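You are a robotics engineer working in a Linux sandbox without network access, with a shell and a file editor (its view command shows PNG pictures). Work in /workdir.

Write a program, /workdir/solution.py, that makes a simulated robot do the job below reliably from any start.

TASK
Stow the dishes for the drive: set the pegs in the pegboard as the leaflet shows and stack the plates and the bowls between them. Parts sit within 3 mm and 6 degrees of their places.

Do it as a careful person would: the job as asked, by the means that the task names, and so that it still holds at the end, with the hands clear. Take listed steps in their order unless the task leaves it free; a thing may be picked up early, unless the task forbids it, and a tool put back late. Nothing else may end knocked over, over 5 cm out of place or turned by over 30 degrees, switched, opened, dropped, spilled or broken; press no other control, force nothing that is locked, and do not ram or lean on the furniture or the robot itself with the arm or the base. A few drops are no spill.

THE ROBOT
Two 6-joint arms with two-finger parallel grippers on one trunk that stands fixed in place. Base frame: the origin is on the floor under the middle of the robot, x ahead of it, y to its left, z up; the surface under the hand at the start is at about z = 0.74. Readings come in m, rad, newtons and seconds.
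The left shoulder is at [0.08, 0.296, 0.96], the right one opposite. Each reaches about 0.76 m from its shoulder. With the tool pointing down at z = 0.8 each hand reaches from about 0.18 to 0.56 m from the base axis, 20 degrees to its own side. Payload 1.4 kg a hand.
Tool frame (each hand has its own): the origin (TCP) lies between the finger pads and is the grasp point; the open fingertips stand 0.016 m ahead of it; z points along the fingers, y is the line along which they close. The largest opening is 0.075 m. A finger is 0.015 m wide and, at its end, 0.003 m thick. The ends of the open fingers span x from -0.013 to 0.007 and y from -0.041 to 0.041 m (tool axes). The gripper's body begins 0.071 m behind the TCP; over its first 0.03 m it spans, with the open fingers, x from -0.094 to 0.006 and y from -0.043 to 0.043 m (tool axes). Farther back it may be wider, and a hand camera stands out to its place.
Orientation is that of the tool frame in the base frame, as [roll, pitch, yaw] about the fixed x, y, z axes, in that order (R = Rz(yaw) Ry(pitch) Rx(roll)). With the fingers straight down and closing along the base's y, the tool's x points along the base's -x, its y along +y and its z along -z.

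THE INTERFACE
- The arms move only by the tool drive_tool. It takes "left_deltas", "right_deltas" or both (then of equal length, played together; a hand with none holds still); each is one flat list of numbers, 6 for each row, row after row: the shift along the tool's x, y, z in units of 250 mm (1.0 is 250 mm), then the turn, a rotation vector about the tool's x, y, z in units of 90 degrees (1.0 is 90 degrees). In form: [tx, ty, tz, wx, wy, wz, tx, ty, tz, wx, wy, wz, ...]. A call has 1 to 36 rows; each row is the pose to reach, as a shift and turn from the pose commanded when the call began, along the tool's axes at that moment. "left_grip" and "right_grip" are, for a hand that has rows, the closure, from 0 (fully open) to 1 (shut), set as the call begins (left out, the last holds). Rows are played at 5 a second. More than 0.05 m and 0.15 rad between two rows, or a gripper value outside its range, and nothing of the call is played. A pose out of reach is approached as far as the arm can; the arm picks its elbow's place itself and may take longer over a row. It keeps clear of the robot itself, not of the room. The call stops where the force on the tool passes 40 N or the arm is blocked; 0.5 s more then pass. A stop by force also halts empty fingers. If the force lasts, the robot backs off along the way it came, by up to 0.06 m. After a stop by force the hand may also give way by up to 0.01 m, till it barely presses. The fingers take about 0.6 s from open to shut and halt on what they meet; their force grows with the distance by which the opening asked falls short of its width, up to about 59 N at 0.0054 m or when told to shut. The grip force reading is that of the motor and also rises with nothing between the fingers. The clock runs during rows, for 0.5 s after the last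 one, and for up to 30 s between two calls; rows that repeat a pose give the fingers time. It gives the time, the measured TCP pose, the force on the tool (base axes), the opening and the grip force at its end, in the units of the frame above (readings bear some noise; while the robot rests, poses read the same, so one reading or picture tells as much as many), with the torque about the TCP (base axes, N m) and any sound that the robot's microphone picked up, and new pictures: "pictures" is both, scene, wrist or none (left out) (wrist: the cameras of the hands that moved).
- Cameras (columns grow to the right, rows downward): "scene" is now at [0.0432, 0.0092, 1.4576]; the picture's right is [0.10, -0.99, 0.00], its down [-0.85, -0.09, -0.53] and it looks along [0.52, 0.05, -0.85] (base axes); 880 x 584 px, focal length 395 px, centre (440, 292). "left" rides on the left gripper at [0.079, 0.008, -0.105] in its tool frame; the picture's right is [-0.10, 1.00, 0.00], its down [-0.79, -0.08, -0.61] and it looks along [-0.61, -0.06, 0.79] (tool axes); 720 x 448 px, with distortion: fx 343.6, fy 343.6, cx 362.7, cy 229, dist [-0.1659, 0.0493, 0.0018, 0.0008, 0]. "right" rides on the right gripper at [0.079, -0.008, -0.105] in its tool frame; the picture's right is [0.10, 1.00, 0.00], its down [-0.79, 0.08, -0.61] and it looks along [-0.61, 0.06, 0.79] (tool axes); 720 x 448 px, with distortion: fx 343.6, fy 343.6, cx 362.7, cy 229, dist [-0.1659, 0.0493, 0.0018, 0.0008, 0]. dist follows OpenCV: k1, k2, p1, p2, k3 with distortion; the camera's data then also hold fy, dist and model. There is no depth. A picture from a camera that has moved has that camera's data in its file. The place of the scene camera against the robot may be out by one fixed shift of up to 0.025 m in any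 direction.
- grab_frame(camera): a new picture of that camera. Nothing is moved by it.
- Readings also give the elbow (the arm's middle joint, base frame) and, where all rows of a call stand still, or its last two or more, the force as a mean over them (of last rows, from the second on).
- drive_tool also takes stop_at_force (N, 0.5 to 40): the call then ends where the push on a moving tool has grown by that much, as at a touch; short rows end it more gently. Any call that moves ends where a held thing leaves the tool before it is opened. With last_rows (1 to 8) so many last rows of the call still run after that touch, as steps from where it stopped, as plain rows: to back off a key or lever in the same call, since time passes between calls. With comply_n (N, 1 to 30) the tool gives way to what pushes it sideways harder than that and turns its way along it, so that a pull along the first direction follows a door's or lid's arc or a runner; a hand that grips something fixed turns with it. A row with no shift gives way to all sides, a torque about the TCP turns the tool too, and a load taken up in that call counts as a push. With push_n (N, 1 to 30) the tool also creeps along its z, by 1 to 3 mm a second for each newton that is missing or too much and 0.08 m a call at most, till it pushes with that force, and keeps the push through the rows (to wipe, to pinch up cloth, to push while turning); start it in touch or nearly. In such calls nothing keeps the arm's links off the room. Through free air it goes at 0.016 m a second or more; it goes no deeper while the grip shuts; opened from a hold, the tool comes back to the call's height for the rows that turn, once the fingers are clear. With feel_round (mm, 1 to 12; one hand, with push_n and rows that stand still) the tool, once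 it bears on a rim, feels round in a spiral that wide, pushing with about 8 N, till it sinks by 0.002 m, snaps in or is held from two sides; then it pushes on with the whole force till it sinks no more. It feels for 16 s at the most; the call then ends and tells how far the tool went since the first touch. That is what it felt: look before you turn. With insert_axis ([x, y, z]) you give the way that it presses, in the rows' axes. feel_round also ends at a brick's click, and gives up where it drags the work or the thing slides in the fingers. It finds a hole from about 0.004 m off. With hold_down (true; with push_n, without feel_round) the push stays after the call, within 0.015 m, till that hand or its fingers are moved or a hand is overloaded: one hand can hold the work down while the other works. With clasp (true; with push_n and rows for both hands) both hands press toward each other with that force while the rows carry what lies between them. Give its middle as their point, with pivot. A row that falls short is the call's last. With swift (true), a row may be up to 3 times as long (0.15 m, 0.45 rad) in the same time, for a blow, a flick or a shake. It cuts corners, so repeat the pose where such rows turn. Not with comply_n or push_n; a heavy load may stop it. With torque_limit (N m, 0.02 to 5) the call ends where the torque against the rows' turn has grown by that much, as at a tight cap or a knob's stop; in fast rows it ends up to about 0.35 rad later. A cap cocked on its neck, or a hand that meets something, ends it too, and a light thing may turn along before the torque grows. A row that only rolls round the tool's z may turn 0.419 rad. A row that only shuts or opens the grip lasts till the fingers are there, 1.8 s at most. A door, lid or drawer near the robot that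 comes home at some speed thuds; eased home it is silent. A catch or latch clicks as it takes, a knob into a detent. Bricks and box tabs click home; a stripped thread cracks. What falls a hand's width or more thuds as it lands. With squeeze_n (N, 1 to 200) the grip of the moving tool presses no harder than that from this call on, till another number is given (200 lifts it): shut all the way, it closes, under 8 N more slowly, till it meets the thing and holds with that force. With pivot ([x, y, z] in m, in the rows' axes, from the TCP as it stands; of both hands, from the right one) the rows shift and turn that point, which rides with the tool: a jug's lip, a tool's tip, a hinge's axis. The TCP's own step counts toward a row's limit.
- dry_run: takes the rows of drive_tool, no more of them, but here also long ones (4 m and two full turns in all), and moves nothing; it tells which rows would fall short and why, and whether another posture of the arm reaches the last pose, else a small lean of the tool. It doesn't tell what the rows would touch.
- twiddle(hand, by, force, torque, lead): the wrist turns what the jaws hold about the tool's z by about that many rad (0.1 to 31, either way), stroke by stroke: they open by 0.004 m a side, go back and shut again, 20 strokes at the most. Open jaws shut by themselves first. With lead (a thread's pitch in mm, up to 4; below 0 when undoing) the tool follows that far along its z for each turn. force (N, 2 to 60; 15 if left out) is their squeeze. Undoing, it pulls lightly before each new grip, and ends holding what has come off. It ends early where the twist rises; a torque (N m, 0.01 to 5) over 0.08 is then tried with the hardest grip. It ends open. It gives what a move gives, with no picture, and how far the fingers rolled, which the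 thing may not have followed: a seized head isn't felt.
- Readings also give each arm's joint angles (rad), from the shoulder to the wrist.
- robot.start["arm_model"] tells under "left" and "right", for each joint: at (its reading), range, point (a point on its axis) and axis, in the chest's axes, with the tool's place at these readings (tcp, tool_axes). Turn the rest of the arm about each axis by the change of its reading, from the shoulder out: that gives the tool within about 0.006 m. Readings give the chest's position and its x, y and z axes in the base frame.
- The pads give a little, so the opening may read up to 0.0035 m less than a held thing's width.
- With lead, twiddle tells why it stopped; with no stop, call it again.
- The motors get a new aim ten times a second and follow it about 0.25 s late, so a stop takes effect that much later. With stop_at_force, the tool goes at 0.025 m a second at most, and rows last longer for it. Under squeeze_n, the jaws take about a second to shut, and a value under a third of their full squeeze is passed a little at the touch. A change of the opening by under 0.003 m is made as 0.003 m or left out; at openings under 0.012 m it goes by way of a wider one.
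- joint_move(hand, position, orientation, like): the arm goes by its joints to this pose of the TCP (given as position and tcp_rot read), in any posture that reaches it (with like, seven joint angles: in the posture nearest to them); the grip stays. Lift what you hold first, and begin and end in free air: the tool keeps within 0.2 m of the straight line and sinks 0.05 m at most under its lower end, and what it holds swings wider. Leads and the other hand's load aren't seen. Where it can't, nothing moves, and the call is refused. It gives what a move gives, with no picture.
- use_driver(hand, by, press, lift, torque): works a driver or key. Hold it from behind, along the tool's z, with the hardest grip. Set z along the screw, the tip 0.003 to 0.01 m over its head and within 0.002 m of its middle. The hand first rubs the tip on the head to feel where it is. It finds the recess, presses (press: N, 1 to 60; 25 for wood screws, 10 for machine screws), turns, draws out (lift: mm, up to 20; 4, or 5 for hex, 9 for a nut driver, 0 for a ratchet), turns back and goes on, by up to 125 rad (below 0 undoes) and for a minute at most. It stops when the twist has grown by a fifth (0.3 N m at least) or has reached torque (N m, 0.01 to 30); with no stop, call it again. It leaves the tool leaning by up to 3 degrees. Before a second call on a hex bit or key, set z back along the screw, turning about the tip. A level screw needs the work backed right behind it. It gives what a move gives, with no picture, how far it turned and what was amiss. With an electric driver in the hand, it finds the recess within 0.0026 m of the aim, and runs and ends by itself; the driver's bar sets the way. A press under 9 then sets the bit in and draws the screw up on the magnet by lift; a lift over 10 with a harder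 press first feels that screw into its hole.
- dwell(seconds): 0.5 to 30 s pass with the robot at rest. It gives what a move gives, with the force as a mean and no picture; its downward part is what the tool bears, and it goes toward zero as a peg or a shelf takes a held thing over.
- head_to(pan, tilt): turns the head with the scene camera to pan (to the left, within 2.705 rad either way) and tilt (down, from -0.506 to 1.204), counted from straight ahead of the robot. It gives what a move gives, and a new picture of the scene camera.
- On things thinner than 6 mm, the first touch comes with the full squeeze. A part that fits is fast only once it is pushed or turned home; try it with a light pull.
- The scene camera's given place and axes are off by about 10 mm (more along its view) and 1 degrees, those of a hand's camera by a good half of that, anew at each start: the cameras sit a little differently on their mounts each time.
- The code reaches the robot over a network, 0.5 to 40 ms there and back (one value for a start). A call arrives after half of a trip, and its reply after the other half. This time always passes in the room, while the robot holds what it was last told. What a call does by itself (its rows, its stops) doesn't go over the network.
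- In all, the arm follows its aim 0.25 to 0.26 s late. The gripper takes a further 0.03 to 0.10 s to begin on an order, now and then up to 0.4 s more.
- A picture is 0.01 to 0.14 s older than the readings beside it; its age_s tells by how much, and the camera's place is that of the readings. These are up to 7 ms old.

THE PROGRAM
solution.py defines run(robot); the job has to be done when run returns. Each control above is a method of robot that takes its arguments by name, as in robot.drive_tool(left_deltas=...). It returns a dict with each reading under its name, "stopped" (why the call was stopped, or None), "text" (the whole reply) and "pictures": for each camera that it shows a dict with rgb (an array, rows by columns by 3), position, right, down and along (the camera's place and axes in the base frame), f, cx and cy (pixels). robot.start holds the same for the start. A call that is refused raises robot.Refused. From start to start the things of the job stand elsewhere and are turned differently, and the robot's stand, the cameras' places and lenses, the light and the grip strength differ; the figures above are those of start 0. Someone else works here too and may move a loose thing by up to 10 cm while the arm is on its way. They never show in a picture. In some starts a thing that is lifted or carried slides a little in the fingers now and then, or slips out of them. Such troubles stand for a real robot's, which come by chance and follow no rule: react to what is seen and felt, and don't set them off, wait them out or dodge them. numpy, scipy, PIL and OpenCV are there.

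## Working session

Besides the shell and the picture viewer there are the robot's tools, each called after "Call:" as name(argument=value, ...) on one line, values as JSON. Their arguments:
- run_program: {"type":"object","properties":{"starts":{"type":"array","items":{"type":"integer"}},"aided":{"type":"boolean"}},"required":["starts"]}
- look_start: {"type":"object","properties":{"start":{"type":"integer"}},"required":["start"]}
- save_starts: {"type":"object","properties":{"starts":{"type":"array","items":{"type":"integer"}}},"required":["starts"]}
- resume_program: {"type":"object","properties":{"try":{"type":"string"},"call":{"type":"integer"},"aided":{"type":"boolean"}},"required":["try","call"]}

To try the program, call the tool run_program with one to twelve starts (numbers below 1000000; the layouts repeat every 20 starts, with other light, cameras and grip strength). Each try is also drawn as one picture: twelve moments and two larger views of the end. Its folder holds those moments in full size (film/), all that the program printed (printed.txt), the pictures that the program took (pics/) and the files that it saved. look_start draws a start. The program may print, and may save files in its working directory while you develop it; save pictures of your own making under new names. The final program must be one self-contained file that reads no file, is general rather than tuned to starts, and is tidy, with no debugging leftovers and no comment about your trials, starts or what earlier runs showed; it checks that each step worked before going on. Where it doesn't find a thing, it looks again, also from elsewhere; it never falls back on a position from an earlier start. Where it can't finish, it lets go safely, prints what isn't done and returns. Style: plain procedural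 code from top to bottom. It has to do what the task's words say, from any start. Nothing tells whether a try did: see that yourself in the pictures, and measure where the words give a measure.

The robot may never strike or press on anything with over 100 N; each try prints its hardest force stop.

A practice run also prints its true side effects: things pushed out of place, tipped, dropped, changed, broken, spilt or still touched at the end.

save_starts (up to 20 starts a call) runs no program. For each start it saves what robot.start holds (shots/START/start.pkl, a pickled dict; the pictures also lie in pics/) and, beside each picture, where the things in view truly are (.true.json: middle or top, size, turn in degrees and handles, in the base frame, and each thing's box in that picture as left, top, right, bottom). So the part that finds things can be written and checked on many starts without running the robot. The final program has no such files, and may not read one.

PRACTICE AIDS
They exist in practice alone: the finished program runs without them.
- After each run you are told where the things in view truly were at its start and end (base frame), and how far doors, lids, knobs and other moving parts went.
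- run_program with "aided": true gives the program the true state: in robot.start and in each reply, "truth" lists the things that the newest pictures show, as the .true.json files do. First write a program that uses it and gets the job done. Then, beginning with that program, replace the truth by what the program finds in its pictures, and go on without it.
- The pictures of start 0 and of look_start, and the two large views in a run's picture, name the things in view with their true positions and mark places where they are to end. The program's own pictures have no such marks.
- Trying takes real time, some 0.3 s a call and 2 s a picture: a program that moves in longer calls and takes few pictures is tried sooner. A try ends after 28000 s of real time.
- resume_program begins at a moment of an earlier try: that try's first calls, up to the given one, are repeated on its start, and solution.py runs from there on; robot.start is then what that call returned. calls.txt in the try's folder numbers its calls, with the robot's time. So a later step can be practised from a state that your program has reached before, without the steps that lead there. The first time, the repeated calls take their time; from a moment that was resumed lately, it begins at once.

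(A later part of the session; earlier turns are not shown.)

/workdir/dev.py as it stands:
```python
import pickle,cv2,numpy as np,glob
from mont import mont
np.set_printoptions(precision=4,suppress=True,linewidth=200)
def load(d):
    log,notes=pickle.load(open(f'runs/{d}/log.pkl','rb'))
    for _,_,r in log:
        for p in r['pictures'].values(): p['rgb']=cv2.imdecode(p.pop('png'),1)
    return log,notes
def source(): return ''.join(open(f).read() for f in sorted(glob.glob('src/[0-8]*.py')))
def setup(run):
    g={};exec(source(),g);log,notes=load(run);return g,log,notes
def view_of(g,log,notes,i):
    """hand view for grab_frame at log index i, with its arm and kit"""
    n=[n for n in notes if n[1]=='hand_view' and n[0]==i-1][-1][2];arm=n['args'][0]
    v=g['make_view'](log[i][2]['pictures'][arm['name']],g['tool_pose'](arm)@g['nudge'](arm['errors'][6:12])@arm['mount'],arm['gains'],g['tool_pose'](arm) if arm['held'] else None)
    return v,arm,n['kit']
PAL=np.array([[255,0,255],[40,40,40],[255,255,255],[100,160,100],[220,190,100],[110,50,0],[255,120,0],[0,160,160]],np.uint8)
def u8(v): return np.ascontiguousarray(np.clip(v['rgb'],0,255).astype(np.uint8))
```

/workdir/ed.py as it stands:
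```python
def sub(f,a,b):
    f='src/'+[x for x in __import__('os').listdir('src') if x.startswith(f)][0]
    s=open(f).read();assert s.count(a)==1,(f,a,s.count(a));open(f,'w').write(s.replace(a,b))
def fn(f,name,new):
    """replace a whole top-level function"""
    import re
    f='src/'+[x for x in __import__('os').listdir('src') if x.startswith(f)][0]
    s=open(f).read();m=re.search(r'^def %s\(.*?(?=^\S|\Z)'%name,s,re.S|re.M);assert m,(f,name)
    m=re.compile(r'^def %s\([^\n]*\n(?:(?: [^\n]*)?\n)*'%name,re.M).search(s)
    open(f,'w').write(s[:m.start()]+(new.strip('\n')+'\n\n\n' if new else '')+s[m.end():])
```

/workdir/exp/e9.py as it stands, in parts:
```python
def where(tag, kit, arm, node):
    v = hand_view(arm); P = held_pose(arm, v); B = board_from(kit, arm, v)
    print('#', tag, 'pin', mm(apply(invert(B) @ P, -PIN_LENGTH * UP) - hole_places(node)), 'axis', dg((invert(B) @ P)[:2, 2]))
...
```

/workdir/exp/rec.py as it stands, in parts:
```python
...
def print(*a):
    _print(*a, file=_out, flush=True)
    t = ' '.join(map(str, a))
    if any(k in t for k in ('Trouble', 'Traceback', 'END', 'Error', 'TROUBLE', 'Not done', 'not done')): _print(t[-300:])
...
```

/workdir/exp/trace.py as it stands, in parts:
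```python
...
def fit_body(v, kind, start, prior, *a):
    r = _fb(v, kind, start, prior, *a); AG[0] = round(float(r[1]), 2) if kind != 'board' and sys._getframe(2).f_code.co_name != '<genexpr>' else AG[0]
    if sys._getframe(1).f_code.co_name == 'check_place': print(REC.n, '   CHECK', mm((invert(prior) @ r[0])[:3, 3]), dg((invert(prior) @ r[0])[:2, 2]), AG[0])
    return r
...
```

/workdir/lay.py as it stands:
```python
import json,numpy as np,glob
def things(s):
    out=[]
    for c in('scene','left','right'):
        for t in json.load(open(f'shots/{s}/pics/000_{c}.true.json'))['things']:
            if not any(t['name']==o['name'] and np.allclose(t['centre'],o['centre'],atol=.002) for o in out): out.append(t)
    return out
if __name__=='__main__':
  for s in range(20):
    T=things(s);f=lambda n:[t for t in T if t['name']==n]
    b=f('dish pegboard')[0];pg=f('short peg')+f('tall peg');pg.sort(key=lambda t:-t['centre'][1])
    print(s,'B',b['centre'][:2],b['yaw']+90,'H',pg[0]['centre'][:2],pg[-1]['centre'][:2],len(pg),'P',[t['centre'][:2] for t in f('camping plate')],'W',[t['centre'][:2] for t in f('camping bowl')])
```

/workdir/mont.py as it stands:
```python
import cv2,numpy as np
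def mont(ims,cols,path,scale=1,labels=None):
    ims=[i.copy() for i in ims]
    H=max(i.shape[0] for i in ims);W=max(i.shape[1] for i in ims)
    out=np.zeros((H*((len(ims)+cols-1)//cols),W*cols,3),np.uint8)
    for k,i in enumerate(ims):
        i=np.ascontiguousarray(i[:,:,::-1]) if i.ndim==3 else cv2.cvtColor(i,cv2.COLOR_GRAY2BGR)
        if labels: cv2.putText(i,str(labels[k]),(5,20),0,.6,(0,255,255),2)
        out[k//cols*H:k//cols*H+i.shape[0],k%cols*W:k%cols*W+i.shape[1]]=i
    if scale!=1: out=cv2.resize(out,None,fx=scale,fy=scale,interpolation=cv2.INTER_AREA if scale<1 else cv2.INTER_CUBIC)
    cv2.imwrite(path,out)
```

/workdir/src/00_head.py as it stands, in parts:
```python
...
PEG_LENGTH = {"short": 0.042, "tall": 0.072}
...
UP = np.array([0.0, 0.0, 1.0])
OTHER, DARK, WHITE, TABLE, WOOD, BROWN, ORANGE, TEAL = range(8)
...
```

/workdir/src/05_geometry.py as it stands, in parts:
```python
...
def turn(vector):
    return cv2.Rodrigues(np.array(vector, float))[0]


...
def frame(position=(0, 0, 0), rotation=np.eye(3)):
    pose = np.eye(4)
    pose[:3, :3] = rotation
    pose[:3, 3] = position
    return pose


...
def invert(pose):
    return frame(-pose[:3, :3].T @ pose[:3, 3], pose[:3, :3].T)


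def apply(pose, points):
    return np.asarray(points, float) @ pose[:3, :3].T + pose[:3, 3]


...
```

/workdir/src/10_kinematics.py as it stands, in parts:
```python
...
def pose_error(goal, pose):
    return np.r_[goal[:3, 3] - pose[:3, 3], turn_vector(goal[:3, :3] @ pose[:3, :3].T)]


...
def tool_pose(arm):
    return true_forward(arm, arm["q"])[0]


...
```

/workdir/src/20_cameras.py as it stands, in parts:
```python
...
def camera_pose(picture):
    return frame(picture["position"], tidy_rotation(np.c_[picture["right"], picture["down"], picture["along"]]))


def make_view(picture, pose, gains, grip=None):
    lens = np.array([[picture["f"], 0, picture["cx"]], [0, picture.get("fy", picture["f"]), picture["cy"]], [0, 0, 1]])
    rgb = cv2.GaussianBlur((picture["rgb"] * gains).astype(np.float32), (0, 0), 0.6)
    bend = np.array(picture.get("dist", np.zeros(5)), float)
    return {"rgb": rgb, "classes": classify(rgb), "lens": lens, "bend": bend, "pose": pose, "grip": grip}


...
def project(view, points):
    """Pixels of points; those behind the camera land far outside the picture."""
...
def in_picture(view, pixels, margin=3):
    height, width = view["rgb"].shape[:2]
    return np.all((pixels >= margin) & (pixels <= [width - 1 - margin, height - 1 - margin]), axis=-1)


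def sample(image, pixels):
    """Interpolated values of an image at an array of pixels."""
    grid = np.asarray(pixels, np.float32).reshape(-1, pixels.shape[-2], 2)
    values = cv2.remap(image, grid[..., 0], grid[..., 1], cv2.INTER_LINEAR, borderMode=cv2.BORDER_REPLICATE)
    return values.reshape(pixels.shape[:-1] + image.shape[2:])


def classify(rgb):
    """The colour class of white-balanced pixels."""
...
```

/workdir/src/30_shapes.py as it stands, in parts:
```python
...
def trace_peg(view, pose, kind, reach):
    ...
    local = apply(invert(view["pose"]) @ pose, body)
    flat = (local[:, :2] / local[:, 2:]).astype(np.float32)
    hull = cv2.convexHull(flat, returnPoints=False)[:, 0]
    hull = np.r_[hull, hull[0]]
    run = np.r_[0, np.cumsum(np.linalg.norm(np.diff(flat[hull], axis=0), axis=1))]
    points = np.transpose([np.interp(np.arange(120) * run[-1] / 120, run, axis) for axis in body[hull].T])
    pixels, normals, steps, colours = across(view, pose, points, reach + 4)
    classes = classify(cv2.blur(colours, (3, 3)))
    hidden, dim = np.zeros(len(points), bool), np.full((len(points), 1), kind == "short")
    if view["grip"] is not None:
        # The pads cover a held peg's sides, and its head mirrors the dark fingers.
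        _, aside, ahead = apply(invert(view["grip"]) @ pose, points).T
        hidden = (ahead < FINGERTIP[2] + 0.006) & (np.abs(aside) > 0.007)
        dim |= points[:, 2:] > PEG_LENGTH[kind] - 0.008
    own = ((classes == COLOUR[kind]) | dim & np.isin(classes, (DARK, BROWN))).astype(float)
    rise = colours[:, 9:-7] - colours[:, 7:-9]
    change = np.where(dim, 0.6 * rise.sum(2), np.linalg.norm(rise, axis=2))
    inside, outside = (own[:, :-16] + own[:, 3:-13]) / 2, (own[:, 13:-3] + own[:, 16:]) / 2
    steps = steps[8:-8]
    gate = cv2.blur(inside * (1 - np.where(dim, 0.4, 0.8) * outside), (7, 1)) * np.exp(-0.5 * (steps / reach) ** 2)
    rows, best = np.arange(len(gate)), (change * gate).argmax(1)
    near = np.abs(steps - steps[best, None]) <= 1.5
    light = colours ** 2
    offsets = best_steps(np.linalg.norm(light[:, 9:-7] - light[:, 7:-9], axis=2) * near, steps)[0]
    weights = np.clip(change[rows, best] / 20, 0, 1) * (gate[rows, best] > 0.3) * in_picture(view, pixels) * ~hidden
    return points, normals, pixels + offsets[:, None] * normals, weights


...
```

```bash
cd /workdir; cat src/[0-8]*.py > solution.py; cat pecks.py; python3 pecks.py 018 019 2>&1 | tail -70; cat ev.py
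```

```text
import sys,re,glob,numpy as np
for run in sorted(sum([glob.glob('runs/'+a+'_start*') for a in sys.argv[1:]],[])):
    L=open(run+'/trace.txt').read().split('\n');seq=[];prev='';tilt=None
    for l in L:
        m=re.search(r'transfer ======== (\w+)',l)
        if m: kind=m[1];seq=[];ns=0
        m=re.search(r"plan \('(\w+)'.*, ([-\d.]+)\)",l)
        if m: arm,tilt=m[1][0],-float(m[2])
        if ' lower ' in l and tilt is not None: low=float(re.search(r'lower \(([\d.]+)',l)[1])<755
        m=re.search(r"sight \('thing', \[([^\]]*)\].*, ([\d.]+)\)$",l)
        if m:
            ns+=1
            if locals().get('low'): seq.append(m[1].replace(' ',''));low=False
            last=m[1].replace(' ','')
        if ('let_go' in l or 'did not go' in l) and kind in('short','tall') and len(seq)>1: print(run[5:],kind[0],arm,int(tilt),ns,' '.join(seq[:-1][:7]),'=>',last)
019_start11 s l 40 24 -0.4,0.7,9.9 0.5,0.4,9.8 -0.1,0.3,9.8 0.7,0.1,9.8 -0.4,-0.5,10.0 => 2.3,-1.2,-0.6
019_start17 t l 35 6 -0.4,0.2,9.8 => 1.3,-0.4,-1.2
019_start5 s l 50 82 0.6,-0.5,10.6 0.3,-0.8,10.6 0.8,-0.1,10.5 1.3,-0.4,10.5 2.4,0.1,10.3 1.5,-0.4,10.3 3.8,0.3,4.4 => -1.4,-2.4,10.9
019_start5 s l 50 72 0.9,0.6,10.7 1.5,0.7,10.6 1.1,0.9,10.7 1.6,0.1,10.7 0.7,0.1,10.8 1.0,0.3,10.7 0.4,-0.6,10.9 => 0.7,-0.6,10.9
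019_start5 s l 50 71 0.9,0.6,10.8 1.4,0.1,10.7 1.1,-0.3,10.8 1.1,-0.5,10.7 1.0,1.0,10.7 2.3,0.6,10.6 0.9,0.1,10.7 => 2.4,-0.0,2.5
019_start5 t l 50 13 4.2,-1.8,0.6 4.7,-1.7,0.6 4.2,-1.4,0.6 => 1.1,-0.2,0.3
019_start6 s l 45 4 -9.0,0.2,2.0 => -0.3,-0.0,0.1
019_start8 t r 35 5 -1.6,-0.8,11.1 => -0.5,-0.2,0.4
import sys,pickle,glob,numpy as np
from dev import source
exec(source())
for d in sorted(sum((glob.glob('runs/'+a+'*') for a in sys.argv[1:]),[]),key=lambda d:(d[:9],len(d),d)):
    try: log,notes=pickle.load(open(d+'/log.pkl','rb'))
    except Exception as e: print(d,e);continue
    T=[r['truth'] for n,kw,r in log if 'truth' in r and 'scene' in r['pictures']]
    if not T: print(d,'no truth');continue
    T=T[-1];T=T['things'] if isinstance(T,dict) else T
    f=lambda n:np.array([t['centre'] for t in T if n in t['name']])
    b=[t for t in T if 'pegboard' in t['name']][0];B=frame([*b['centre'][:2],.754],turn(np.radians(b['yaw']+90)*UP))
    N=hole_places(PEG_NODES['short']+PEG_NODES['tall']);P=f(' peg')[:,:];P=np.array([t['centre'] for t in T if t['name'] in('short peg','tall peg')])
    for _ in range(2):
        L=apply(invert(B),P);k=np.linalg.norm(L[:,None,:2]-N[None,:,:2],axis=2).argmin(1)
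        x=least_squares(lambda x:np.r_[(apply(B@nudge([x[0],x[1],0,0,0,x[2]]),N[k])-P)[:,:2].ravel()/.0005,x[:2]/.0004,x[2]/.006],np.zeros(3),loss='soft_l1').x;B=B@nudge([x[0],x[1],0,0,0,x[2]])
    e=np.linalg.norm((apply(invert(B),P)-N[k])[:,:2],axis=1)*1000
    o='%s pegs %d max %.1f z %s'%(d[5:],len(P),e.max(),sorted(set(np.round(P[:,2]*1000).astype(int).tolist())))
    for kind in DISH:
        D=apply(invert(B),f(kind));D=D[D[:,2].argsort()];E=(D-hole_places(STACK_NODE[kind]))*1000
        o+=' | '+' '.join('%.1f@%d'%(np.hypot(*x[:2]),round(x[2])) for x in E)+' (%.1f,%.1f)'%tuple(E[:,:2].mean(0))
    print(o)
```

```bash
cd /workdir; cat a11.py; cat a10.py; python3 lay.py; ls; ls runs 2>/dev/null | tail -30
```

```text
from a10 import *
for s in (10,5,19,8,12):
  kit,arms=setup(s);B=kit['board']
  for pull in (0,0.02,0.04,0.06):
    kit['board']=shifted(B,[-pull,0,0]);o=[]
    for k in PEG_LENGTH:
      for n in PEG_NODES[k]:
        o.append(min(g['cost']+best_hold(a,kit,g,node_pose(kit['board'],n),obstacles([]))[0] for a in arms for g in grips(k)))
    print(s,pull,np.round(o,1))
from dev import *
exec(source())
import lay,time,sys
class R:pass
def setup(s):
    rb=R();rb.start=pickle.load(open(f'shots/{s}/start.pkl','rb'));arms=[make_arm(rb,n) for n in('left','right')];T=lay.things(s)
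    b=[t for t in T if t['name']=='dish pegboard'][0];B=frame([*b['centre'][:2],.754],turn(np.radians(b['yaw']+90)*UP))
    kit={'board':B,'pegs':{},'stacked':{'plate':0,'bowl':0},'loose':[]}
    for k in COLOUR:
        z=HOLDER_Z if k in PEG_LENGTH else TABLE_Z+DISH[k]['height']
        kit['loose']+=[{'kind':k,'pose':frame([*t['centre'][:2],z])} for t in T if k in t['name']]
    P=np.array([t['pose'][:2,3] for t in kit['loose']]);kit['bounds']=(B[0,3]+.18,P[:,1].max()+.1,P[:,1].min()-.06)
    return kit,arms
def desc(w,kit):
    a=w['arm'];g=w['grip'];o=''
    for P,cy in((w['take'],obstacles([t for t in standing(kit) if t is not w["thing"]])),(w['put'],obstacles([t for t in standing(kit) if apart(t["pose"],w["put"])>.01]))):
        T=P@invert(g['hold']);q,m=inverse(a,T,np.array([0,.5,1.5,.8,1.57,0]))
        o+=' y%d c%d e%.1f%s'%(np.degrees(np.arctan2(-T[1,0],-T[0,0])),1000*clearance(T,g['balls'],cy),q[2],'!' if m>.001 else '')
    return '%s t%d %.0f'%(a['name'][0],np.degrees(np.arcsin(abs(T[2,0]))),w['cost'])+o
if __name__=='__main__':
  for s in map(int,sys.argv[1:]):
    kit,arms=setup(s);t0=time.time();print('start',s)
    for k in COLOUR:
        out=[]
        try:
          for n in range(4 if k in PEG_LENGTH else DISH[k]['count']):
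            nodes=[x for x in PEG_NODES.get(k,[]) if x not in kit['pegs']]
            w=plan(kit,arms,k,[node_pose(kit['board'],x) for x in nodes] or [stack_pose(kit,k,n)]);out.append(desc(w,kit))
            kit['loose']=[t for t in kit['loose'] if t is not w['thing']]
            if nodes: kit['pegs'][nodes[w['index']]]=k
            else: kit['stacked'][k]+=1
        except Trouble as e: out.append(str(e))
        print('  ',' | '.join(out))
    print(time.time()-t0)
0 B [0.53, 0.131] 1.0 H [0.362, 0.232] [0.373, -0.047] 8 P [[0.411, 0.399], [0.584, 0.402]] W [[0.385, -0.168], [0.542, -0.254], [0.589, -0.129]]
1 B [0.552, -0.03] -1.0 H [0.386, 0.086] [0.349, -0.192] 8 P [[0.404, 0.231], [0.596, 0.268]] W [[0.376, -0.312], [0.578, -0.414], [0.519, -0.28]]
2 B [0.501, 0.124] -3.0 H [0.359, 0.263] [0.353, -0.017] 8 P [[0.347, 0.437], [0.547, 0.438]] W [[0.342, -0.127], [0.418, -0.272], [0.487, -0.114]]
3 B [0.547, -0.046] 2.0 H [0.386, 0.088] [0.364, -0.191] 8 P [[0.399, 0.246], [0.677, 0.231]] W [[0.379, -0.308], [0.517, -0.42], [0.576, -0.286]]
4 B [0.578, 0.104] -1.0 H [0.387, 0.233] [0.377, -0.047] 8 P [[0.423, 0.377], [0.615, 0.408]] W [[0.383, -0.145], [0.519, -0.262], [0.56, -0.136]]
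5 B [0.624, 0.168] -7.0 H [0.47, 0.295] [0.427, 0.018] 8 P [[0.479, 0.48], [0.684, 0.474]] W [[0.442, -0.077], [0.583, -0.226], [0.598, -0.08]]
6 B [0.582, 0.03] -4.0 H [0.42, 0.175] [0.421, -0.105] 8 P [[0.433, 0.342], [0.63, 0.306]] W [[0.384, -0.275], [0.595, -0.354], [0.555, -0.226]]
7 B [0.521, 0.137] -1.0 H [0.35, 0.256] [0.37, -0.023] 8 P [[0.379, 0.413], [0.63, 0.4]] W [[0.331, -0.157], [0.505, -0.283], [0.495, -0.133]]
8 B [0.59, -0.025] -2.0 H [0.377, 0.127] [0.389, -0.152] 8 P [[0.389, 0.247], [0.59, 0.313]] W [[0.382, -0.305], [0.529, -0.41], [0.577, -0.276]]
9 B [0.518, -0.025] -1.0 H [0.327, 0.125] [0.35, -0.154] 8 P [[0.351, 0.278], [0.552, 0.272]] W [[0.404, -0.267], [0.44, -0.422], [0.543, -0.267]]
10 B [0.676, 0.056] 6.0 H [0.495, 0.224] [0.452, -0.053] 8 P [[0.521, 0.377], [0.727, 0.383]] W [[0.471, -0.194], [0.649, -0.322], [0.692, -0.193]]
11 B [0.532, 0.033] 4.0 H [0.361, 0.139] [0.338, -0.14] 8 P [[0.379, 0.326], [0.584, 0.306]] W [[0.326, -0.26], [0.48, -0.385], [0.581, -0.229]]
12 B [0.588, -0.045] 5.0 H [0.345, 0.087] [0.343, -0.193] 8 P [[0.407, 0.259], [0.623, 0.262]] W [[0.404, -0.285], [0.385, -0.43], [0.598, -0.306]]
13 B [0.468, 0.076] -1.0 H [0.333, 0.192] [0.333, -0.088] 8 P [[0.318, 0.371], [0.506, 0.366]] W [[0.338, -0.183], [0.39, -0.332], [0.556, -0.209]]
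14 B [0.568, 0.118] -1.0 H [0.358, 0.25] [0.392, -0.028] 8 P [[0.422, 0.456], [0.6, 0.395]] W [[0.393, -0.126], [0.46, -0.272], [0.648, -0.14]]
15 B [0.475, 0.01] 2.0 H [0.33, 0.139] [0.314, -0.14] 8 P [[0.371, 0.332], [0.597, 0.276]] W [[0.42, -0.251], [0.369, -0.387], [0.545, -0.235]]
16 B [0.534, -0.043] 4.0 H [0.386, 0.083] [0.373, -0.196] 8 P [[0.402, 0.269], [0.599, 0.227]] W [[0.41, -0.289], [0.504, -0.429], [0.602, -0.286]]
17 B [0.52, 0.117] -9.0 H [0.31, 0.235] [0.352, -0.042] 8 P [[0.349, 0.415], [0.551, 0.433]] W [[0.378, -0.139], [0.548, -0.282], [0.572, -0.134]]
18 B [0.456, 0.174] 10.0 H [0.246, 0.32] [0.265, 0.04] 8 P [[0.318, 0.495], [0.503, 0.493]] W [[0.291, -0.075], [0.326, -0.228], [0.497, -0.088]]
19 B [0.621, 0.085] -5.0 H [0.402, 0.233] [0.451, -0.043] 8 P [[0.457, 0.358], [0.643, 0.361]] W [[0.503, -0.189], [0.557, -0.34], [0.663, -0.193]]
a1.py
a10.py
a11.py
a2.py
a3.py
a4.py
a5.py
a6.py
a7.py
a8.py
a9.py
b1.py
b2.py
b3.py
b4.py
b5.py
b6.py
b7.py
body.py
body2.py
body3.py
calls.py
clear.py
cmp.py
dev.py
dishes.sh
drift.py
e1.py
ed.py
emb.py
ev.py
exp
f1.py
f2.py
fitshow.py
h1.py
h2.py
holdtruth.py
holes.py
jumps.py
kin.py
kin2.py
kin3.py
kin4.py
lay.py
mk.sh
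mont.py
old
oor.py
pecks.py
pegwatch.py
pics
rel.py
res.py
res2.py
runs
s1.py
shots
show.py
slides.py
slides2.py
solution.py
src
start0
tmp
tr.sh
z1.py
016_start13
016_start15
016_start7
017_start1
017_start13
017_start16
017_start7
018_start0
018_start1
018_start13
018_start16
018_start19
018_start2
018_start3
018_start5
019_start11
019_start12
019_start14
019_start15
019_start17
019_start18
019_start4
019_start5
019_start6
019_start7
019_start8
019_start9
020_start0
020_start1
020_start2
```

```bash
cd /workdir; cat lay.py; ls shots/3 shots/3/pics; python3 - <<'E'
import json,glob
f=glob.glob('shots/3/pics/*scene*.true.json')+glob.glob('shots/3/*scene*.true.json')
print(f);d=json.load(open(f[0]));
d=d['things'] if isinstance(d,dict) else d
for t in d: print(str(t)[:330])
E
ls tmp | head -80; ls pics | head
```

```text
import json,numpy as np,glob
def things(s):
    out=[]
    for c in('scene','left','right'):
        for t in json.load(open(f'shots/{s}/pics/000_{c}.true.json'))['things']:
            if not any(t['name']==o['name'] and np.allclose(t['centre'],o['centre'],atol=.002) for o in out): out.append(t)
    return out
if __name__=='__main__':
  for s in range(20):
    T=things(s);f=lambda n:[t for t in T if t['name']==n]
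    b=f('dish pegboard')[0];pg=f('short peg')+f('tall peg');pg.sort(key=lambda t:-t['centre'][1])
    print(s,'B',b['centre'][:2],b['yaw']+90,'H',pg[0]['centre'][:2],pg[-1]['centre'][:2],len(pg),'P',[t['centre'][:2] for t in f('camping plate')],'W',[t['centre'][:2] for t in f('camping bowl')])
shots/3:
pics
start.pkl

shots/3/pics:
000_left.json
000_left.png
000_left.true.json
000_right.json
000_right.png
000_right.true.json
000_scene.json
000_scene.png
000_scene.true.json
['shots/3/pics/000_scene.true.json']
{'name': 'dish pegboard', 'centre': [0.547, -0.046, 0.747], 'size': [0.33, 0.18, 0.014], 'yaw': -88.0, 'tilt': 0, 'foot_top_z': [0.74, 0.754], 'box': [355, 219, 542, 316]}
{'name': 'short peg', 'centre': [0.386, 0.088, 0.771], 'size': [0.02, 0.02, 0.053], 'yaw': -95.0, 'tilt': 0, 'foot_top_z': [0.745, 0.798], 'box': [361, 332, 376, 352]}
{'name': 'short peg', 'centre': [0.379, 0.008, 0.771], 'size': [0.02, 0.02, 0.053], 'yaw': -95.0, 'tilt': 0, 'foot_top_z': [0.745, 0.798], 'box': [411, 332, 425, 353]}
{'name': 'short peg', 'centre': [0.376, -0.032, 0.771], 'size': [0.02, 0.02, 0.053], 'yaw': -95.0, 'tilt': 0, 'foot_top_z': [0.745, 0.798], 'box': [437, 332, 449, 353]}
{'name': 'short peg', 'centre': [0.367, -0.151, 0.771], 'size': [0.02, 0.02, 0.053], 'yaw': -95.0, 'tilt': 0, 'foot_top_z': [0.745, 0.798], 'box': [510, 333, 525, 354]}
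{'name': 'tall peg', 'centre': [0.383, 0.048, 0.786], 'size': [0.02, 0.02, 0.083], 'yaw': -95.0, 'tilt': 0, 'foot_top_z': [0.745, 0.828], 'box': [384, 323, 401, 353]}
{'name': 'tall peg', 'centre': [0.373, -0.072, 0.786], 'size': [0.02, 0.02, 0.083], 'yaw': -95.0, 'tilt': 0, 'foot_top_z': [0.745, 0.828], 'box': [461, 324, 476, 353]}
{'name': 'tall peg', 'centre': [0.37, -0.112, 0.786], 'size': [0.02, 0.02, 0.083], 'yaw': -95.0, 'tilt': 0, 'foot_top_z': [0.745, 0.828], 'box': [485, 324, 502, 354]}
{'name': 'tall peg', 'centre': [0.364, -0.191, 0.786], 'size': [0.02, 0.02, 0.083], 'yaw': -95.0, 'tilt': 0, 'foot_top_z': [0.745, 0.828], 'box': [534, 325, 554, 354]}
{'name': 'camping plate', 'centre': [0.399, 0.246, 0.755], 'size': [0.145, 0.145, 0.03], 'yaw': -92.0, 'tilt': 0, 'foot_top_z': [0.74, 0.77], 'box': [227, 310, 318, 385]}
{'name': 'camping plate', 'centre': [0.677, 0.231, 0.755], 'size': [0.145, 0.145, 0.03], 'yaw': 72.0, 'tilt': 0, 'foot_top_z': [0.74, 0.77], 'box': [319, 202, 336, 230]}
{'name': 'camping bowl', 'centre': [0.379, -0.308, 0.764], 'size': [0.102, 0.102, 0.048], 'yaw': -96.0, 'tilt': 0, 'foot_top_z': [0.74, 0.788], 'box': [581, 300, 646, 357]}
{'name': 'camping bowl', 'centre': [0.517, -0.42, 0.764], 'size': [0.102, 0.102, 0.048], 'yaw': -75.0, 'tilt': 0, 'foot_top_z': [0.74, 0.788], 'box': [629, 265, 640, 280]}
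{'name': 'camping bowl', 'centre': [0.576, -0.286, 0.764], 'size': [0.102, 0.102, 0.048], 'yaw': -86.0, 'tilt': 0, 'foot_top_z': [0.74, 0.788], 'box': [545, 213, 598, 261]}
{'name': 'peg holder', 'centre': [0.375, -0.052, 0.748], 'size': [0.32, 0.05, 0.016], 'yaw': -95.0, 'tilt': 0, 'foot_top_z': [0.74, 0.756], 'box': [357, 333, 554, 366]}
{'name': 'door side cookie', 'centre': [0.44, -0.615, 0.801], 'size': [0.164, 0.007, 0.103], 'yaw': -90.0, 'tilt': 0, 'foot_top_z': [0.75, 0.853], 'box': [730, 260, 844, 296]}
a.png
b.png
bowl.pkl
cal.pkl
e1.py
e2.py
held.pkl
lags.pkl
m0.png
m12.png
m16.png
m4.png
m8.png
p1.txt
p2.txt
plate.pkl
rec_012_start0_left.pkl
rec_013_start0_left.pkl
views.pkl
```

```bash
cd /workdir; cat dev.py; cat show.py; ls runs/019_start4 runs/019_start4/film; cat runs/019_start4/printed.txt | head -40
```

```text
import pickle,cv2,numpy as np,glob
from mont import mont
np.set_printoptions(precision=4,suppress=True,linewidth=200)
def load(d):
    log,notes=pickle.load(open(f'runs/{d}/log.pkl','rb'))
    for _,_,r in log:
        for p in r['pictures'].values(): p['rgb']=cv2.imdecode(p.pop('png'),1)
    return log,notes
def source(): return ''.join(open(f).read() for f in sorted(glob.glob('src/[0-8]*.py')))
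def setup(run):
    g={};exec(source(),g);log,notes=load(run);return g,log,notes
def view_of(g,log,notes,i):
    """hand view for grab_frame at log index i, with its arm and kit"""
    n=[n for n in notes if n[1]=='hand_view' and n[0]==i-1][-1][2];arm=n['args'][0]
    v=g['make_view'](log[i][2]['pictures'][arm['name']],g['tool_pose'](arm)@g['nudge'](arm['errors'][6:12])@arm['mount'],arm['gains'],g['tool_pose'](arm) if arm['held'] else None)
    return v,arm,n['kit']
PAL=np.array([[255,0,255],[40,40,40],[255,255,255],[100,160,100],[220,190,100],[110,50,0],[255,120,0],[0,160,160]],np.uint8)
def u8(v): return np.ascontiguousarray(np.clip(v['rgb'],0,255).astype(np.uint8))
import sys
from dev import *
g,log,notes=setup(sys.argv[1]);ims=[];lab=[]
cl='-c' in sys.argv
for a in sys.argv[2:]:
    if a=='-c':continue
    i=int(a);P=log[i][2]['pictures']
    if 'scene' in P: ims.append(P['scene']['rgb'][100:548,100:820]);lab.append(a);continue
    v,arm,kit=view_of(g,log,notes,i);ims.append(u8(v));lab.append(a)
    if cl: ims.append(PAL[v['classes']]);lab.append(a)
mont(ims,2 if len(ims)<5 else 3,'tmp/a.png',1 if len(ims)<5 else .8,lab)
runs/019_start4:
calls.txt
film
film.png
log.pkl
pics
printed.txt
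solution.py
trace.txt

runs/019_start4/film:
00_0s.png
01_25s.png
02_53s.png
03_88s.png
04_113s.png
05_162s.png
06_204s.png
07_287s.png
08_355s.png
09_488s.png
10_574s.png
11_620s.png
END t=620 real=1064
```

```bash
cd /workdir; cat > leaf.py <<'E'
from dev import *
import lay
exec(source())
ims=[];lab=[]
for s in range(20):
    d=sorted(glob.glob(f'runs/01[89]_start{s}'))
    best=None
    if d:
        g,log,notes=setup(d[-1][5:])
        idx=[i for i,(n,kw,r) in enumerate(log) if n=='grab_frame' and kw['camera']!='scene'][:10]
        for i in idx:
            v,arm,kit=view_of(g,log,notes,i)
            xs,ys=np.meshgrid(np.linspace(0.30,0.06,200),np.linspace(.2,-.2,333),indexing='ij')
            P=apply(kit['board'],np.stack([xs,ys,0*xs-.013],-1));px=project(v,P)
            im=sample(v['rgb'],px)*in_picture(v,px)[...,None];sc=(classify(im)==WHITE).sum()
            if best is None or sc>best[0]: best=sc,im
    else:
        st=pickle.load(open(f'shots/{s}/start.pkl','rb'));p=st['pictures']['scene'];v=make_view(p,camera_pose(p),np.ones(3))
        b=[t for t in lay.things(s) if t['name']=='dish pegboard'][0];B=frame([*b['centre'][:2],.754],turn(np.radians(b['yaw']+90)*UP))
        xs,ys=np.meshgrid(np.linspace(0.30,0.06,200),np.linspace(.2,-.2,333),indexing='ij')
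        best=0,sample(v['rgb'],project(v,apply(B,np.stack([xs,ys,0*xs-.013],-1))))
    ims.append(np.ascontiguousarray(np.clip(best[1],0,255).astype(np.uint8)));lab.append(str(s))
mont(ims,4,'tmp/a.png',1.2,lab)
E
python3 leaf.py
```

```text
(no output)
```

View /workdir/tmp/a.png

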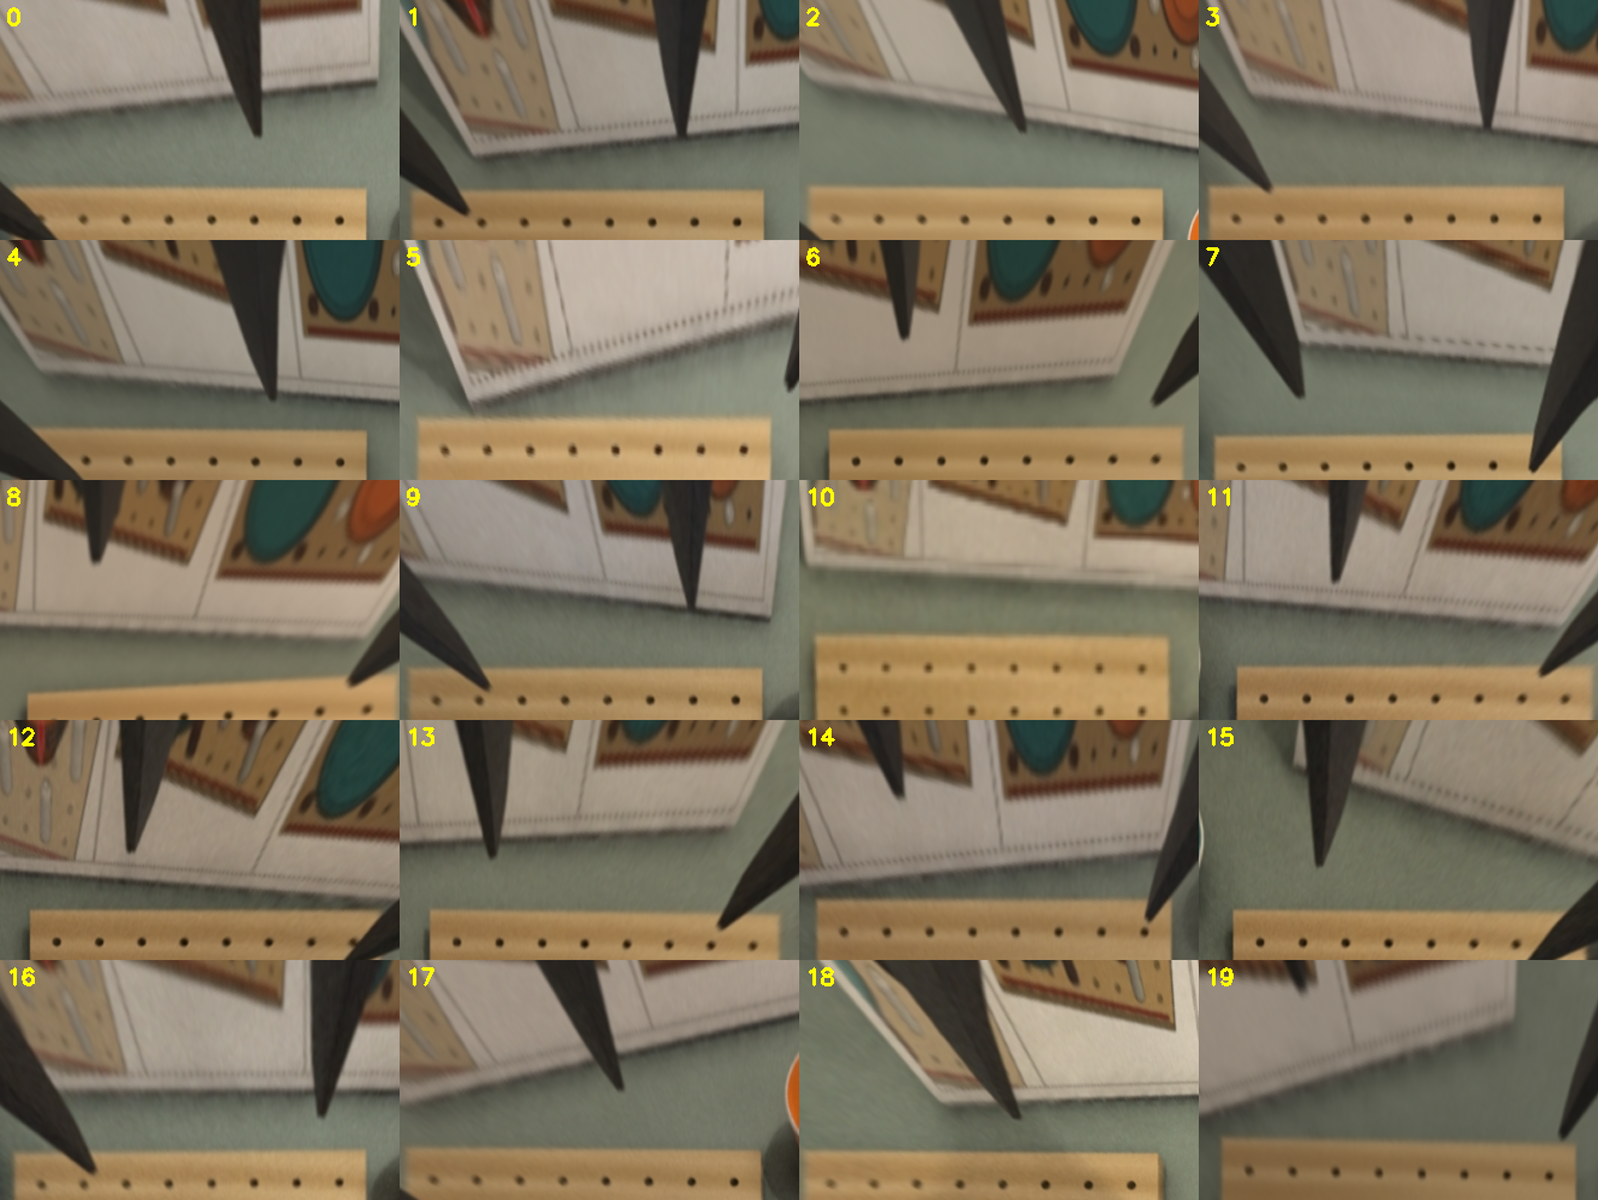

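```bash
cd /workdir; cat > leaf.py <<'E'
from dev import *
import lay
exec(source())
ims=[];lab=[]
for s in range(20):
    d=sorted(glob.glob(f'runs/01[89]_start{s}'))
    if d:
        log,notes=pickle.load(open(d[-1]+'/log.pkl','rb'))
        p=[r['pictures']['scene'] for n,kw,r in log[1:] if 'scene' in r['pictures']][0];p['rgb']=cv2.imdecode(p['png'],1)
    else: p=pickle.load(open(f'shots/{s}/start.pkl','rb'))['pictures']['scene']
    v=make_view(p,camera_pose(p),np.ones(3))
    b=[t for t in lay.things(s) if t['name']=='dish pegboard'][0]
    u,w=project(v,np.array([b['centre'][0]+.2,b['centre'][1],.83])).astype(int)
    im=p['rgb'][max(w-55,0):w+55,u-130:u+130];im=cv2.resize(im,(520,220),interpolation=cv2.INTER_CUBIC)
    ims.append(im);lab.append(str(s))
mont(ims,3,'tmp/a.png',1,lab)
E
python3 leaf.py
```

```text
(no output)
```

View /workdir/tmp/a.png

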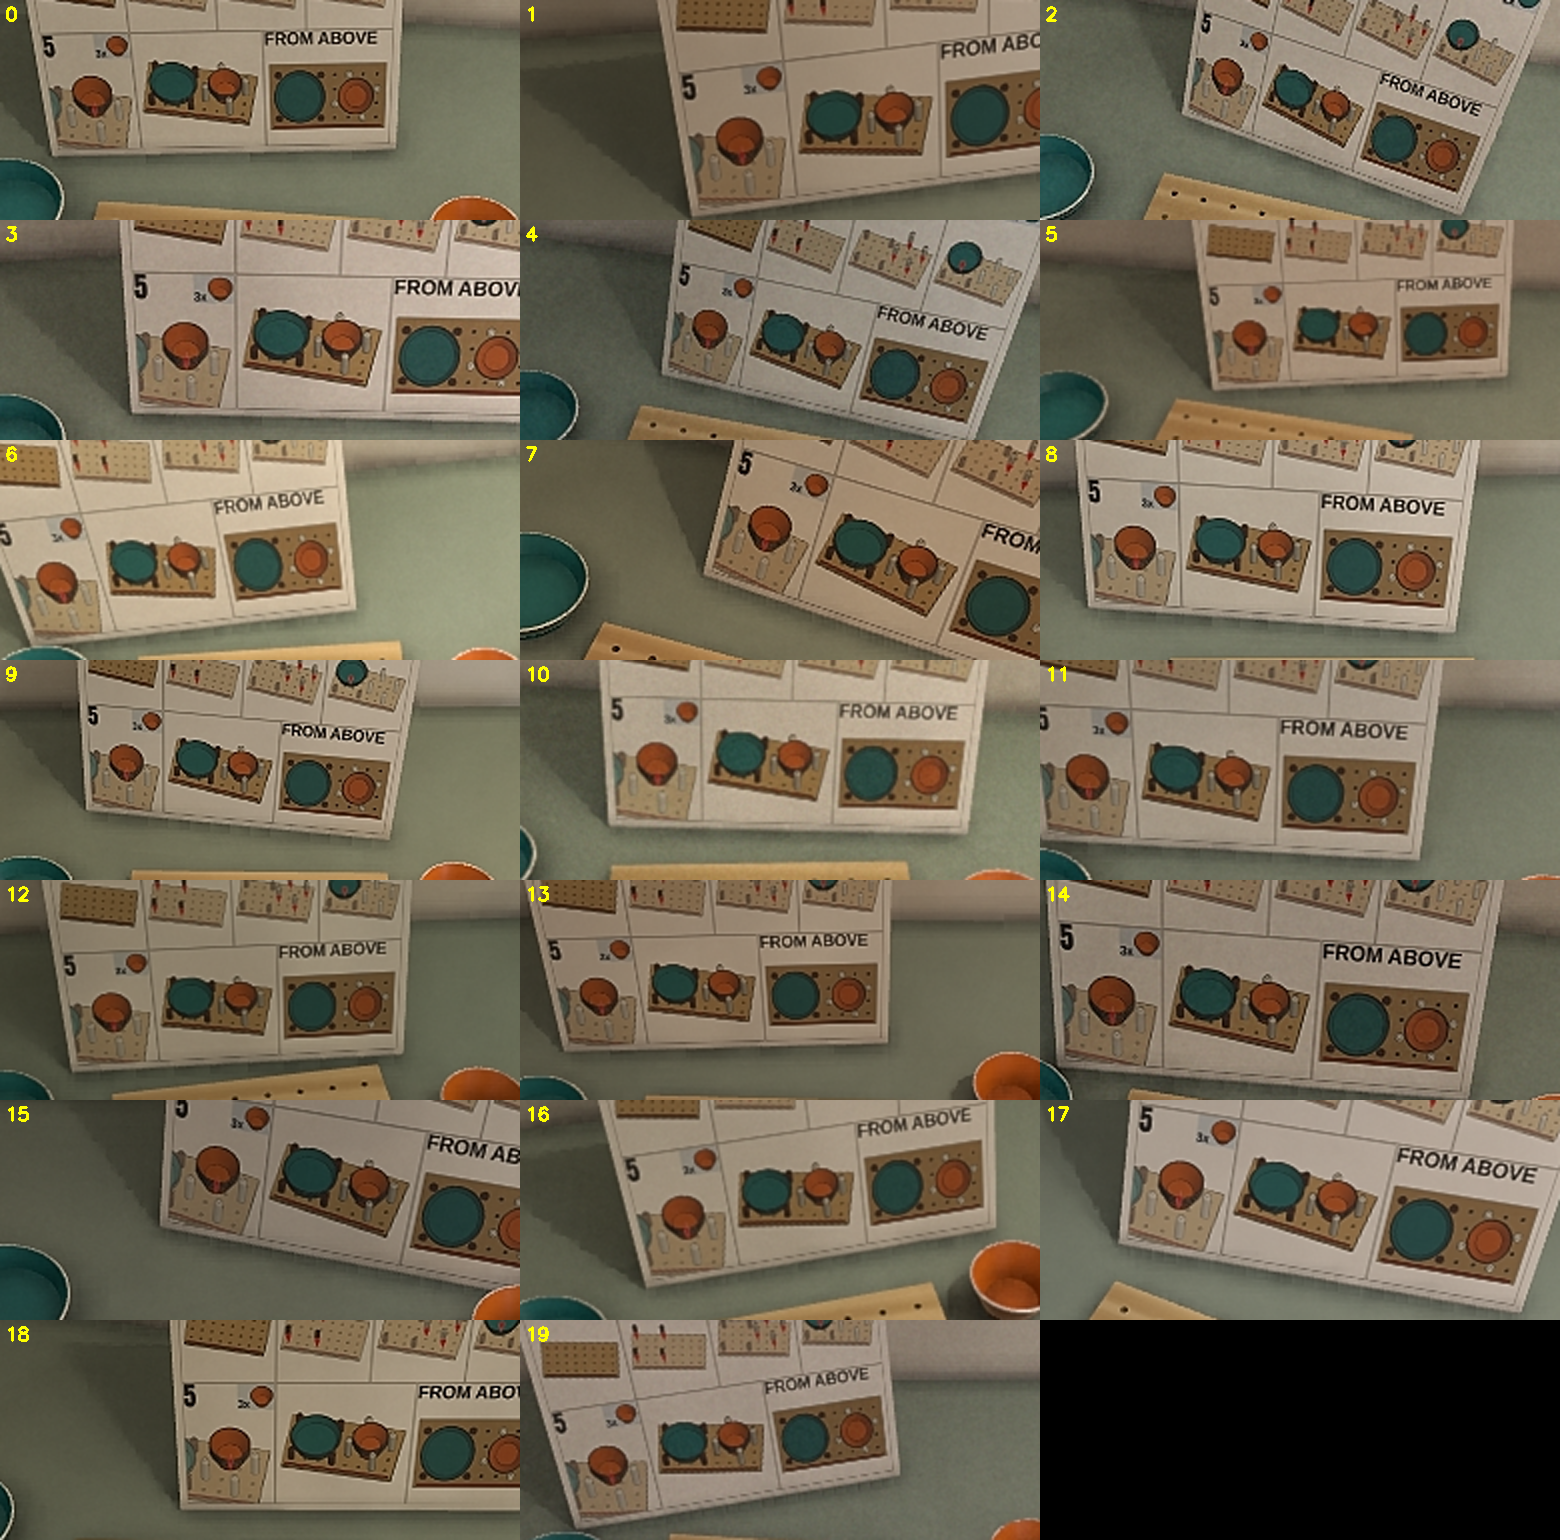

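```bash
cd /workdir; cat holdtruth.py; cat slides2.py; cat > tmp/x.py <<'E'
from ed import *
sub('30','''    hidden, dim = np.zeros(len(points), bool), np.full((len(points), 1), kind == "short")
    if view["grip"] is not None:''','''    hidden, dim, held = np.zeros(len(points), bool), np.full((len(points), 1), kind == "short"), view["grip"] is not None
    if held:''')
sub('30','np.where(dim, 0.4, 0.8) * outside','np.where(dim | held, 0.4, 0.8) * outside')
E
PYTHONPATH=. python3 tmp/x.py
```

```text
# estimated held-peg pose against the truth, in the board's frame
import sys
from dev import *
g,log,notes=setup(sys.argv[1]);globals().update(g)
for a in sys.argv[2:]:
    i=int(a);v,arm,kit=view_of(g,log,notes,i);kind=arm['held']['kind']
    tk=invert(arm['held']['taken'])
    P=held_pose(arm,v);B=board_from(kit,arm,v);E=invert(B)@P
    T=log[i][2]['truth'];b=[t for t in T if 'pegboard' in t['name']][0]
    TB=frame(np.r_[b['centre'][:2],0.754],turn(np.radians(b['yaw']+90)*UP))
    mid=apply(E,[0,0,(PEG_LENGTH[kind]-PIN_LENGTH)/2])
    c=[(np.linalg.norm(apply(invert(TB),t['centre'])-mid),apply(invert(TB),t['centre']),t) for t in T if t['name']==kind+' peg']
    d,p,t=min(c,key=lambda x:x[0])
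    print(i,'est-true',((mid-p)*1000).round(1),'axis',np.degrees(E[:2,2]).round(1),'true tilt',t['tilt'],'vs taken',(pose_error(tk@arm['held']['hold'],np.eye(4))*[1000,1000,1000,57,57,57]).round(1),'ray',unit(apply(invert(B),P[:3,3])-apply(invert(B),v['pose'][:3,3])).round(2))
# true pose of held things in the tool frame against the hold at the take
import sys
from dev import *
g={};exec(source(),g);globals().update(g)
for run in sorted(sum([glob.glob('runs/'+a+'_start*') for a in sys.argv[1:]],[])):
    log,notes=pickle.load(open(f'{run}/log.pkl','rb'));out=[];cur=None
    for i,tag,k in notes:
        if tag=='take': cur=None
        if tag!='hand_view' or not k['args'][0]['held']: continue
        arm=k['args'][0];h=arm['held'];kind=h['kind'];T=log[i+1][2]['truth']
        b=[t for t in T if 'pegboard' in t['name']]
        if not b: continue
        b=b[0];TB=frame(np.r_[b['centre'][:2],0.754],turn(np.radians(b['yaw']+90)*UP))
        if cur is None: cur={'taken':h['taken'],'n':0,'kind':kind,'v':[]};out.append(cur)
        cur['n']+=1
        if cur['n']<3: continue
        E=invert(arm['board'])@tool_pose(arm)@cur['taken']
        mid=apply(E,[0,0,(PEG_LENGTH[kind]-PIN_LENGTH)/2 if kind in PEG_LENGTH else -DISH[kind]['height']/2])
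        c=[(np.linalg.norm(apply(invert(TB),t['centre'])-mid),apply(invert(TB),t['centre']),t) for t in T if kind in t['name']]
        if not c: continue
        d,p,t=min(c,key=lambda x:x[0])
        cur['v'].append((d*1000,t['tilt']-np.degrees(lean(E))))
    print(run[5:],' '.join('%s%.0f/%.0f'%(c['kind'][0],*c['v'][0]) for c in out if c['v']))
```

```bash
cd /workdir; cat > heldstat.py <<'E'
import sys
from dev import *
from multiprocessing import Pool
def one(run):
    g,log,notes=setup(run);globals().update(g);out=[];cur=None
    for i,tag,k in notes:
        if tag=='take': cur=None
        if tag!='hand_view' or not k['args'][0]['held']: continue
        if k['args'][0]['held']['kind'] not in PEG_LENGTH: continue
        v,arm,kit=view_of(g,log,notes,i+1);kind=arm['held']['kind']
        if cur is None: cur={'taken':arm['held']['taken'],'n':0}
        cur['n']+=1
        if cur['n']>3: continue
        P0=tool_pose(arm)@cur['taken']
        P,ag=fit_body(v,kind,P0,P0,np.array([0.003, 0.0005, 0.003, 0.008, 0.03, 1e-4]),(6,3,2,2))
        out.append((run,i+1,kind,cur['n'],ag,*(pose_error(invert(P0)@P,np.eye(4))*[1000,1000,1000,57,57,57])[[0,2,4]]))
    return out
if __name__=='__main__':
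    runs=[r[5:] for r in sorted(sum([glob.glob('runs/'+a+'_start*') for a in sys.argv[1:]],[]))]
    with Pool(2) as p: R=sum(p.map(one,runs),[])
    pickle.dump(R,open('tmp/heldstat.pkl','wb'))
    for kind in('short','tall'):
        A=np.array([r[4:] for r in R if r[2]==kind]);print(kind,len(A),'ag pct',np.percentile(A[:,0],[0,2,5,10,25,50]).round(2),'mean',A[:,1:].mean(0).round(2),'std',A[:,1:].std(0).round(2),'max',np.abs(A[:,1:]).max(0).round(1))
    for r in R:
        if r[4]<.36 or abs(r[5])>3.5 or abs(r[6])>3.5 or abs(r[7])>4: print(r[:4],np.round(r[4:],2))
E
time python3 heldstat.py 018 019
```

```text
short 207 ag pct [0.22 0.35 0.36 0.4  0.45 0.5 ] mean [-0.05  1.01  0.18] std [0.77 0.5  0.26] max [3.5 3.  0.9]
tall 203 ag pct [0.33 0.45 0.47 0.48 0.53 0.57] mean [0.08 0.57 0.19] std [0.73 0.72 0.35] max [2.4 2.  1.1]
('018_start16', 44, 'short', 3) [ 0.22 -3.47  2.28  0.16]
('018_start19', 56, 'short', 1) [0.34 0.81 0.72 0.05]
('018_start19', 62, 'short', 2) [0.34 0.62 0.73 0.16]
('018_start19', 71, 'short', 3) [0.35 0.74 0.72 0.12]
('019_start12', 65, 'short', 1) [ 0.35  0.94  1.11 -0.13]
('019_start12', 67, 'short', 2) [ 0.36  0.94  1.09 -0.09]
('019_start12', 70, 'short', 3) [0.36 0.84 1.09 0.12]
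('019_start5', 39, 'short', 2) [0.35 0.92 0.57 0.11]
('019_start5', 1046, 'tall', 3) [0.33 0.55 0.4  0.12]
('019_start8', 69, 'short', 1) [0.35 0.53 0.88 0.12]
('019_start8', 74, 'short', 2) [0.35 0.52 0.88 0.1 ]
('019_start8', 78, 'short', 3) [0.35 0.57 0.85 0.14]
real	0m17.683s
user	0m29.063s
sys	0m1.400s
```

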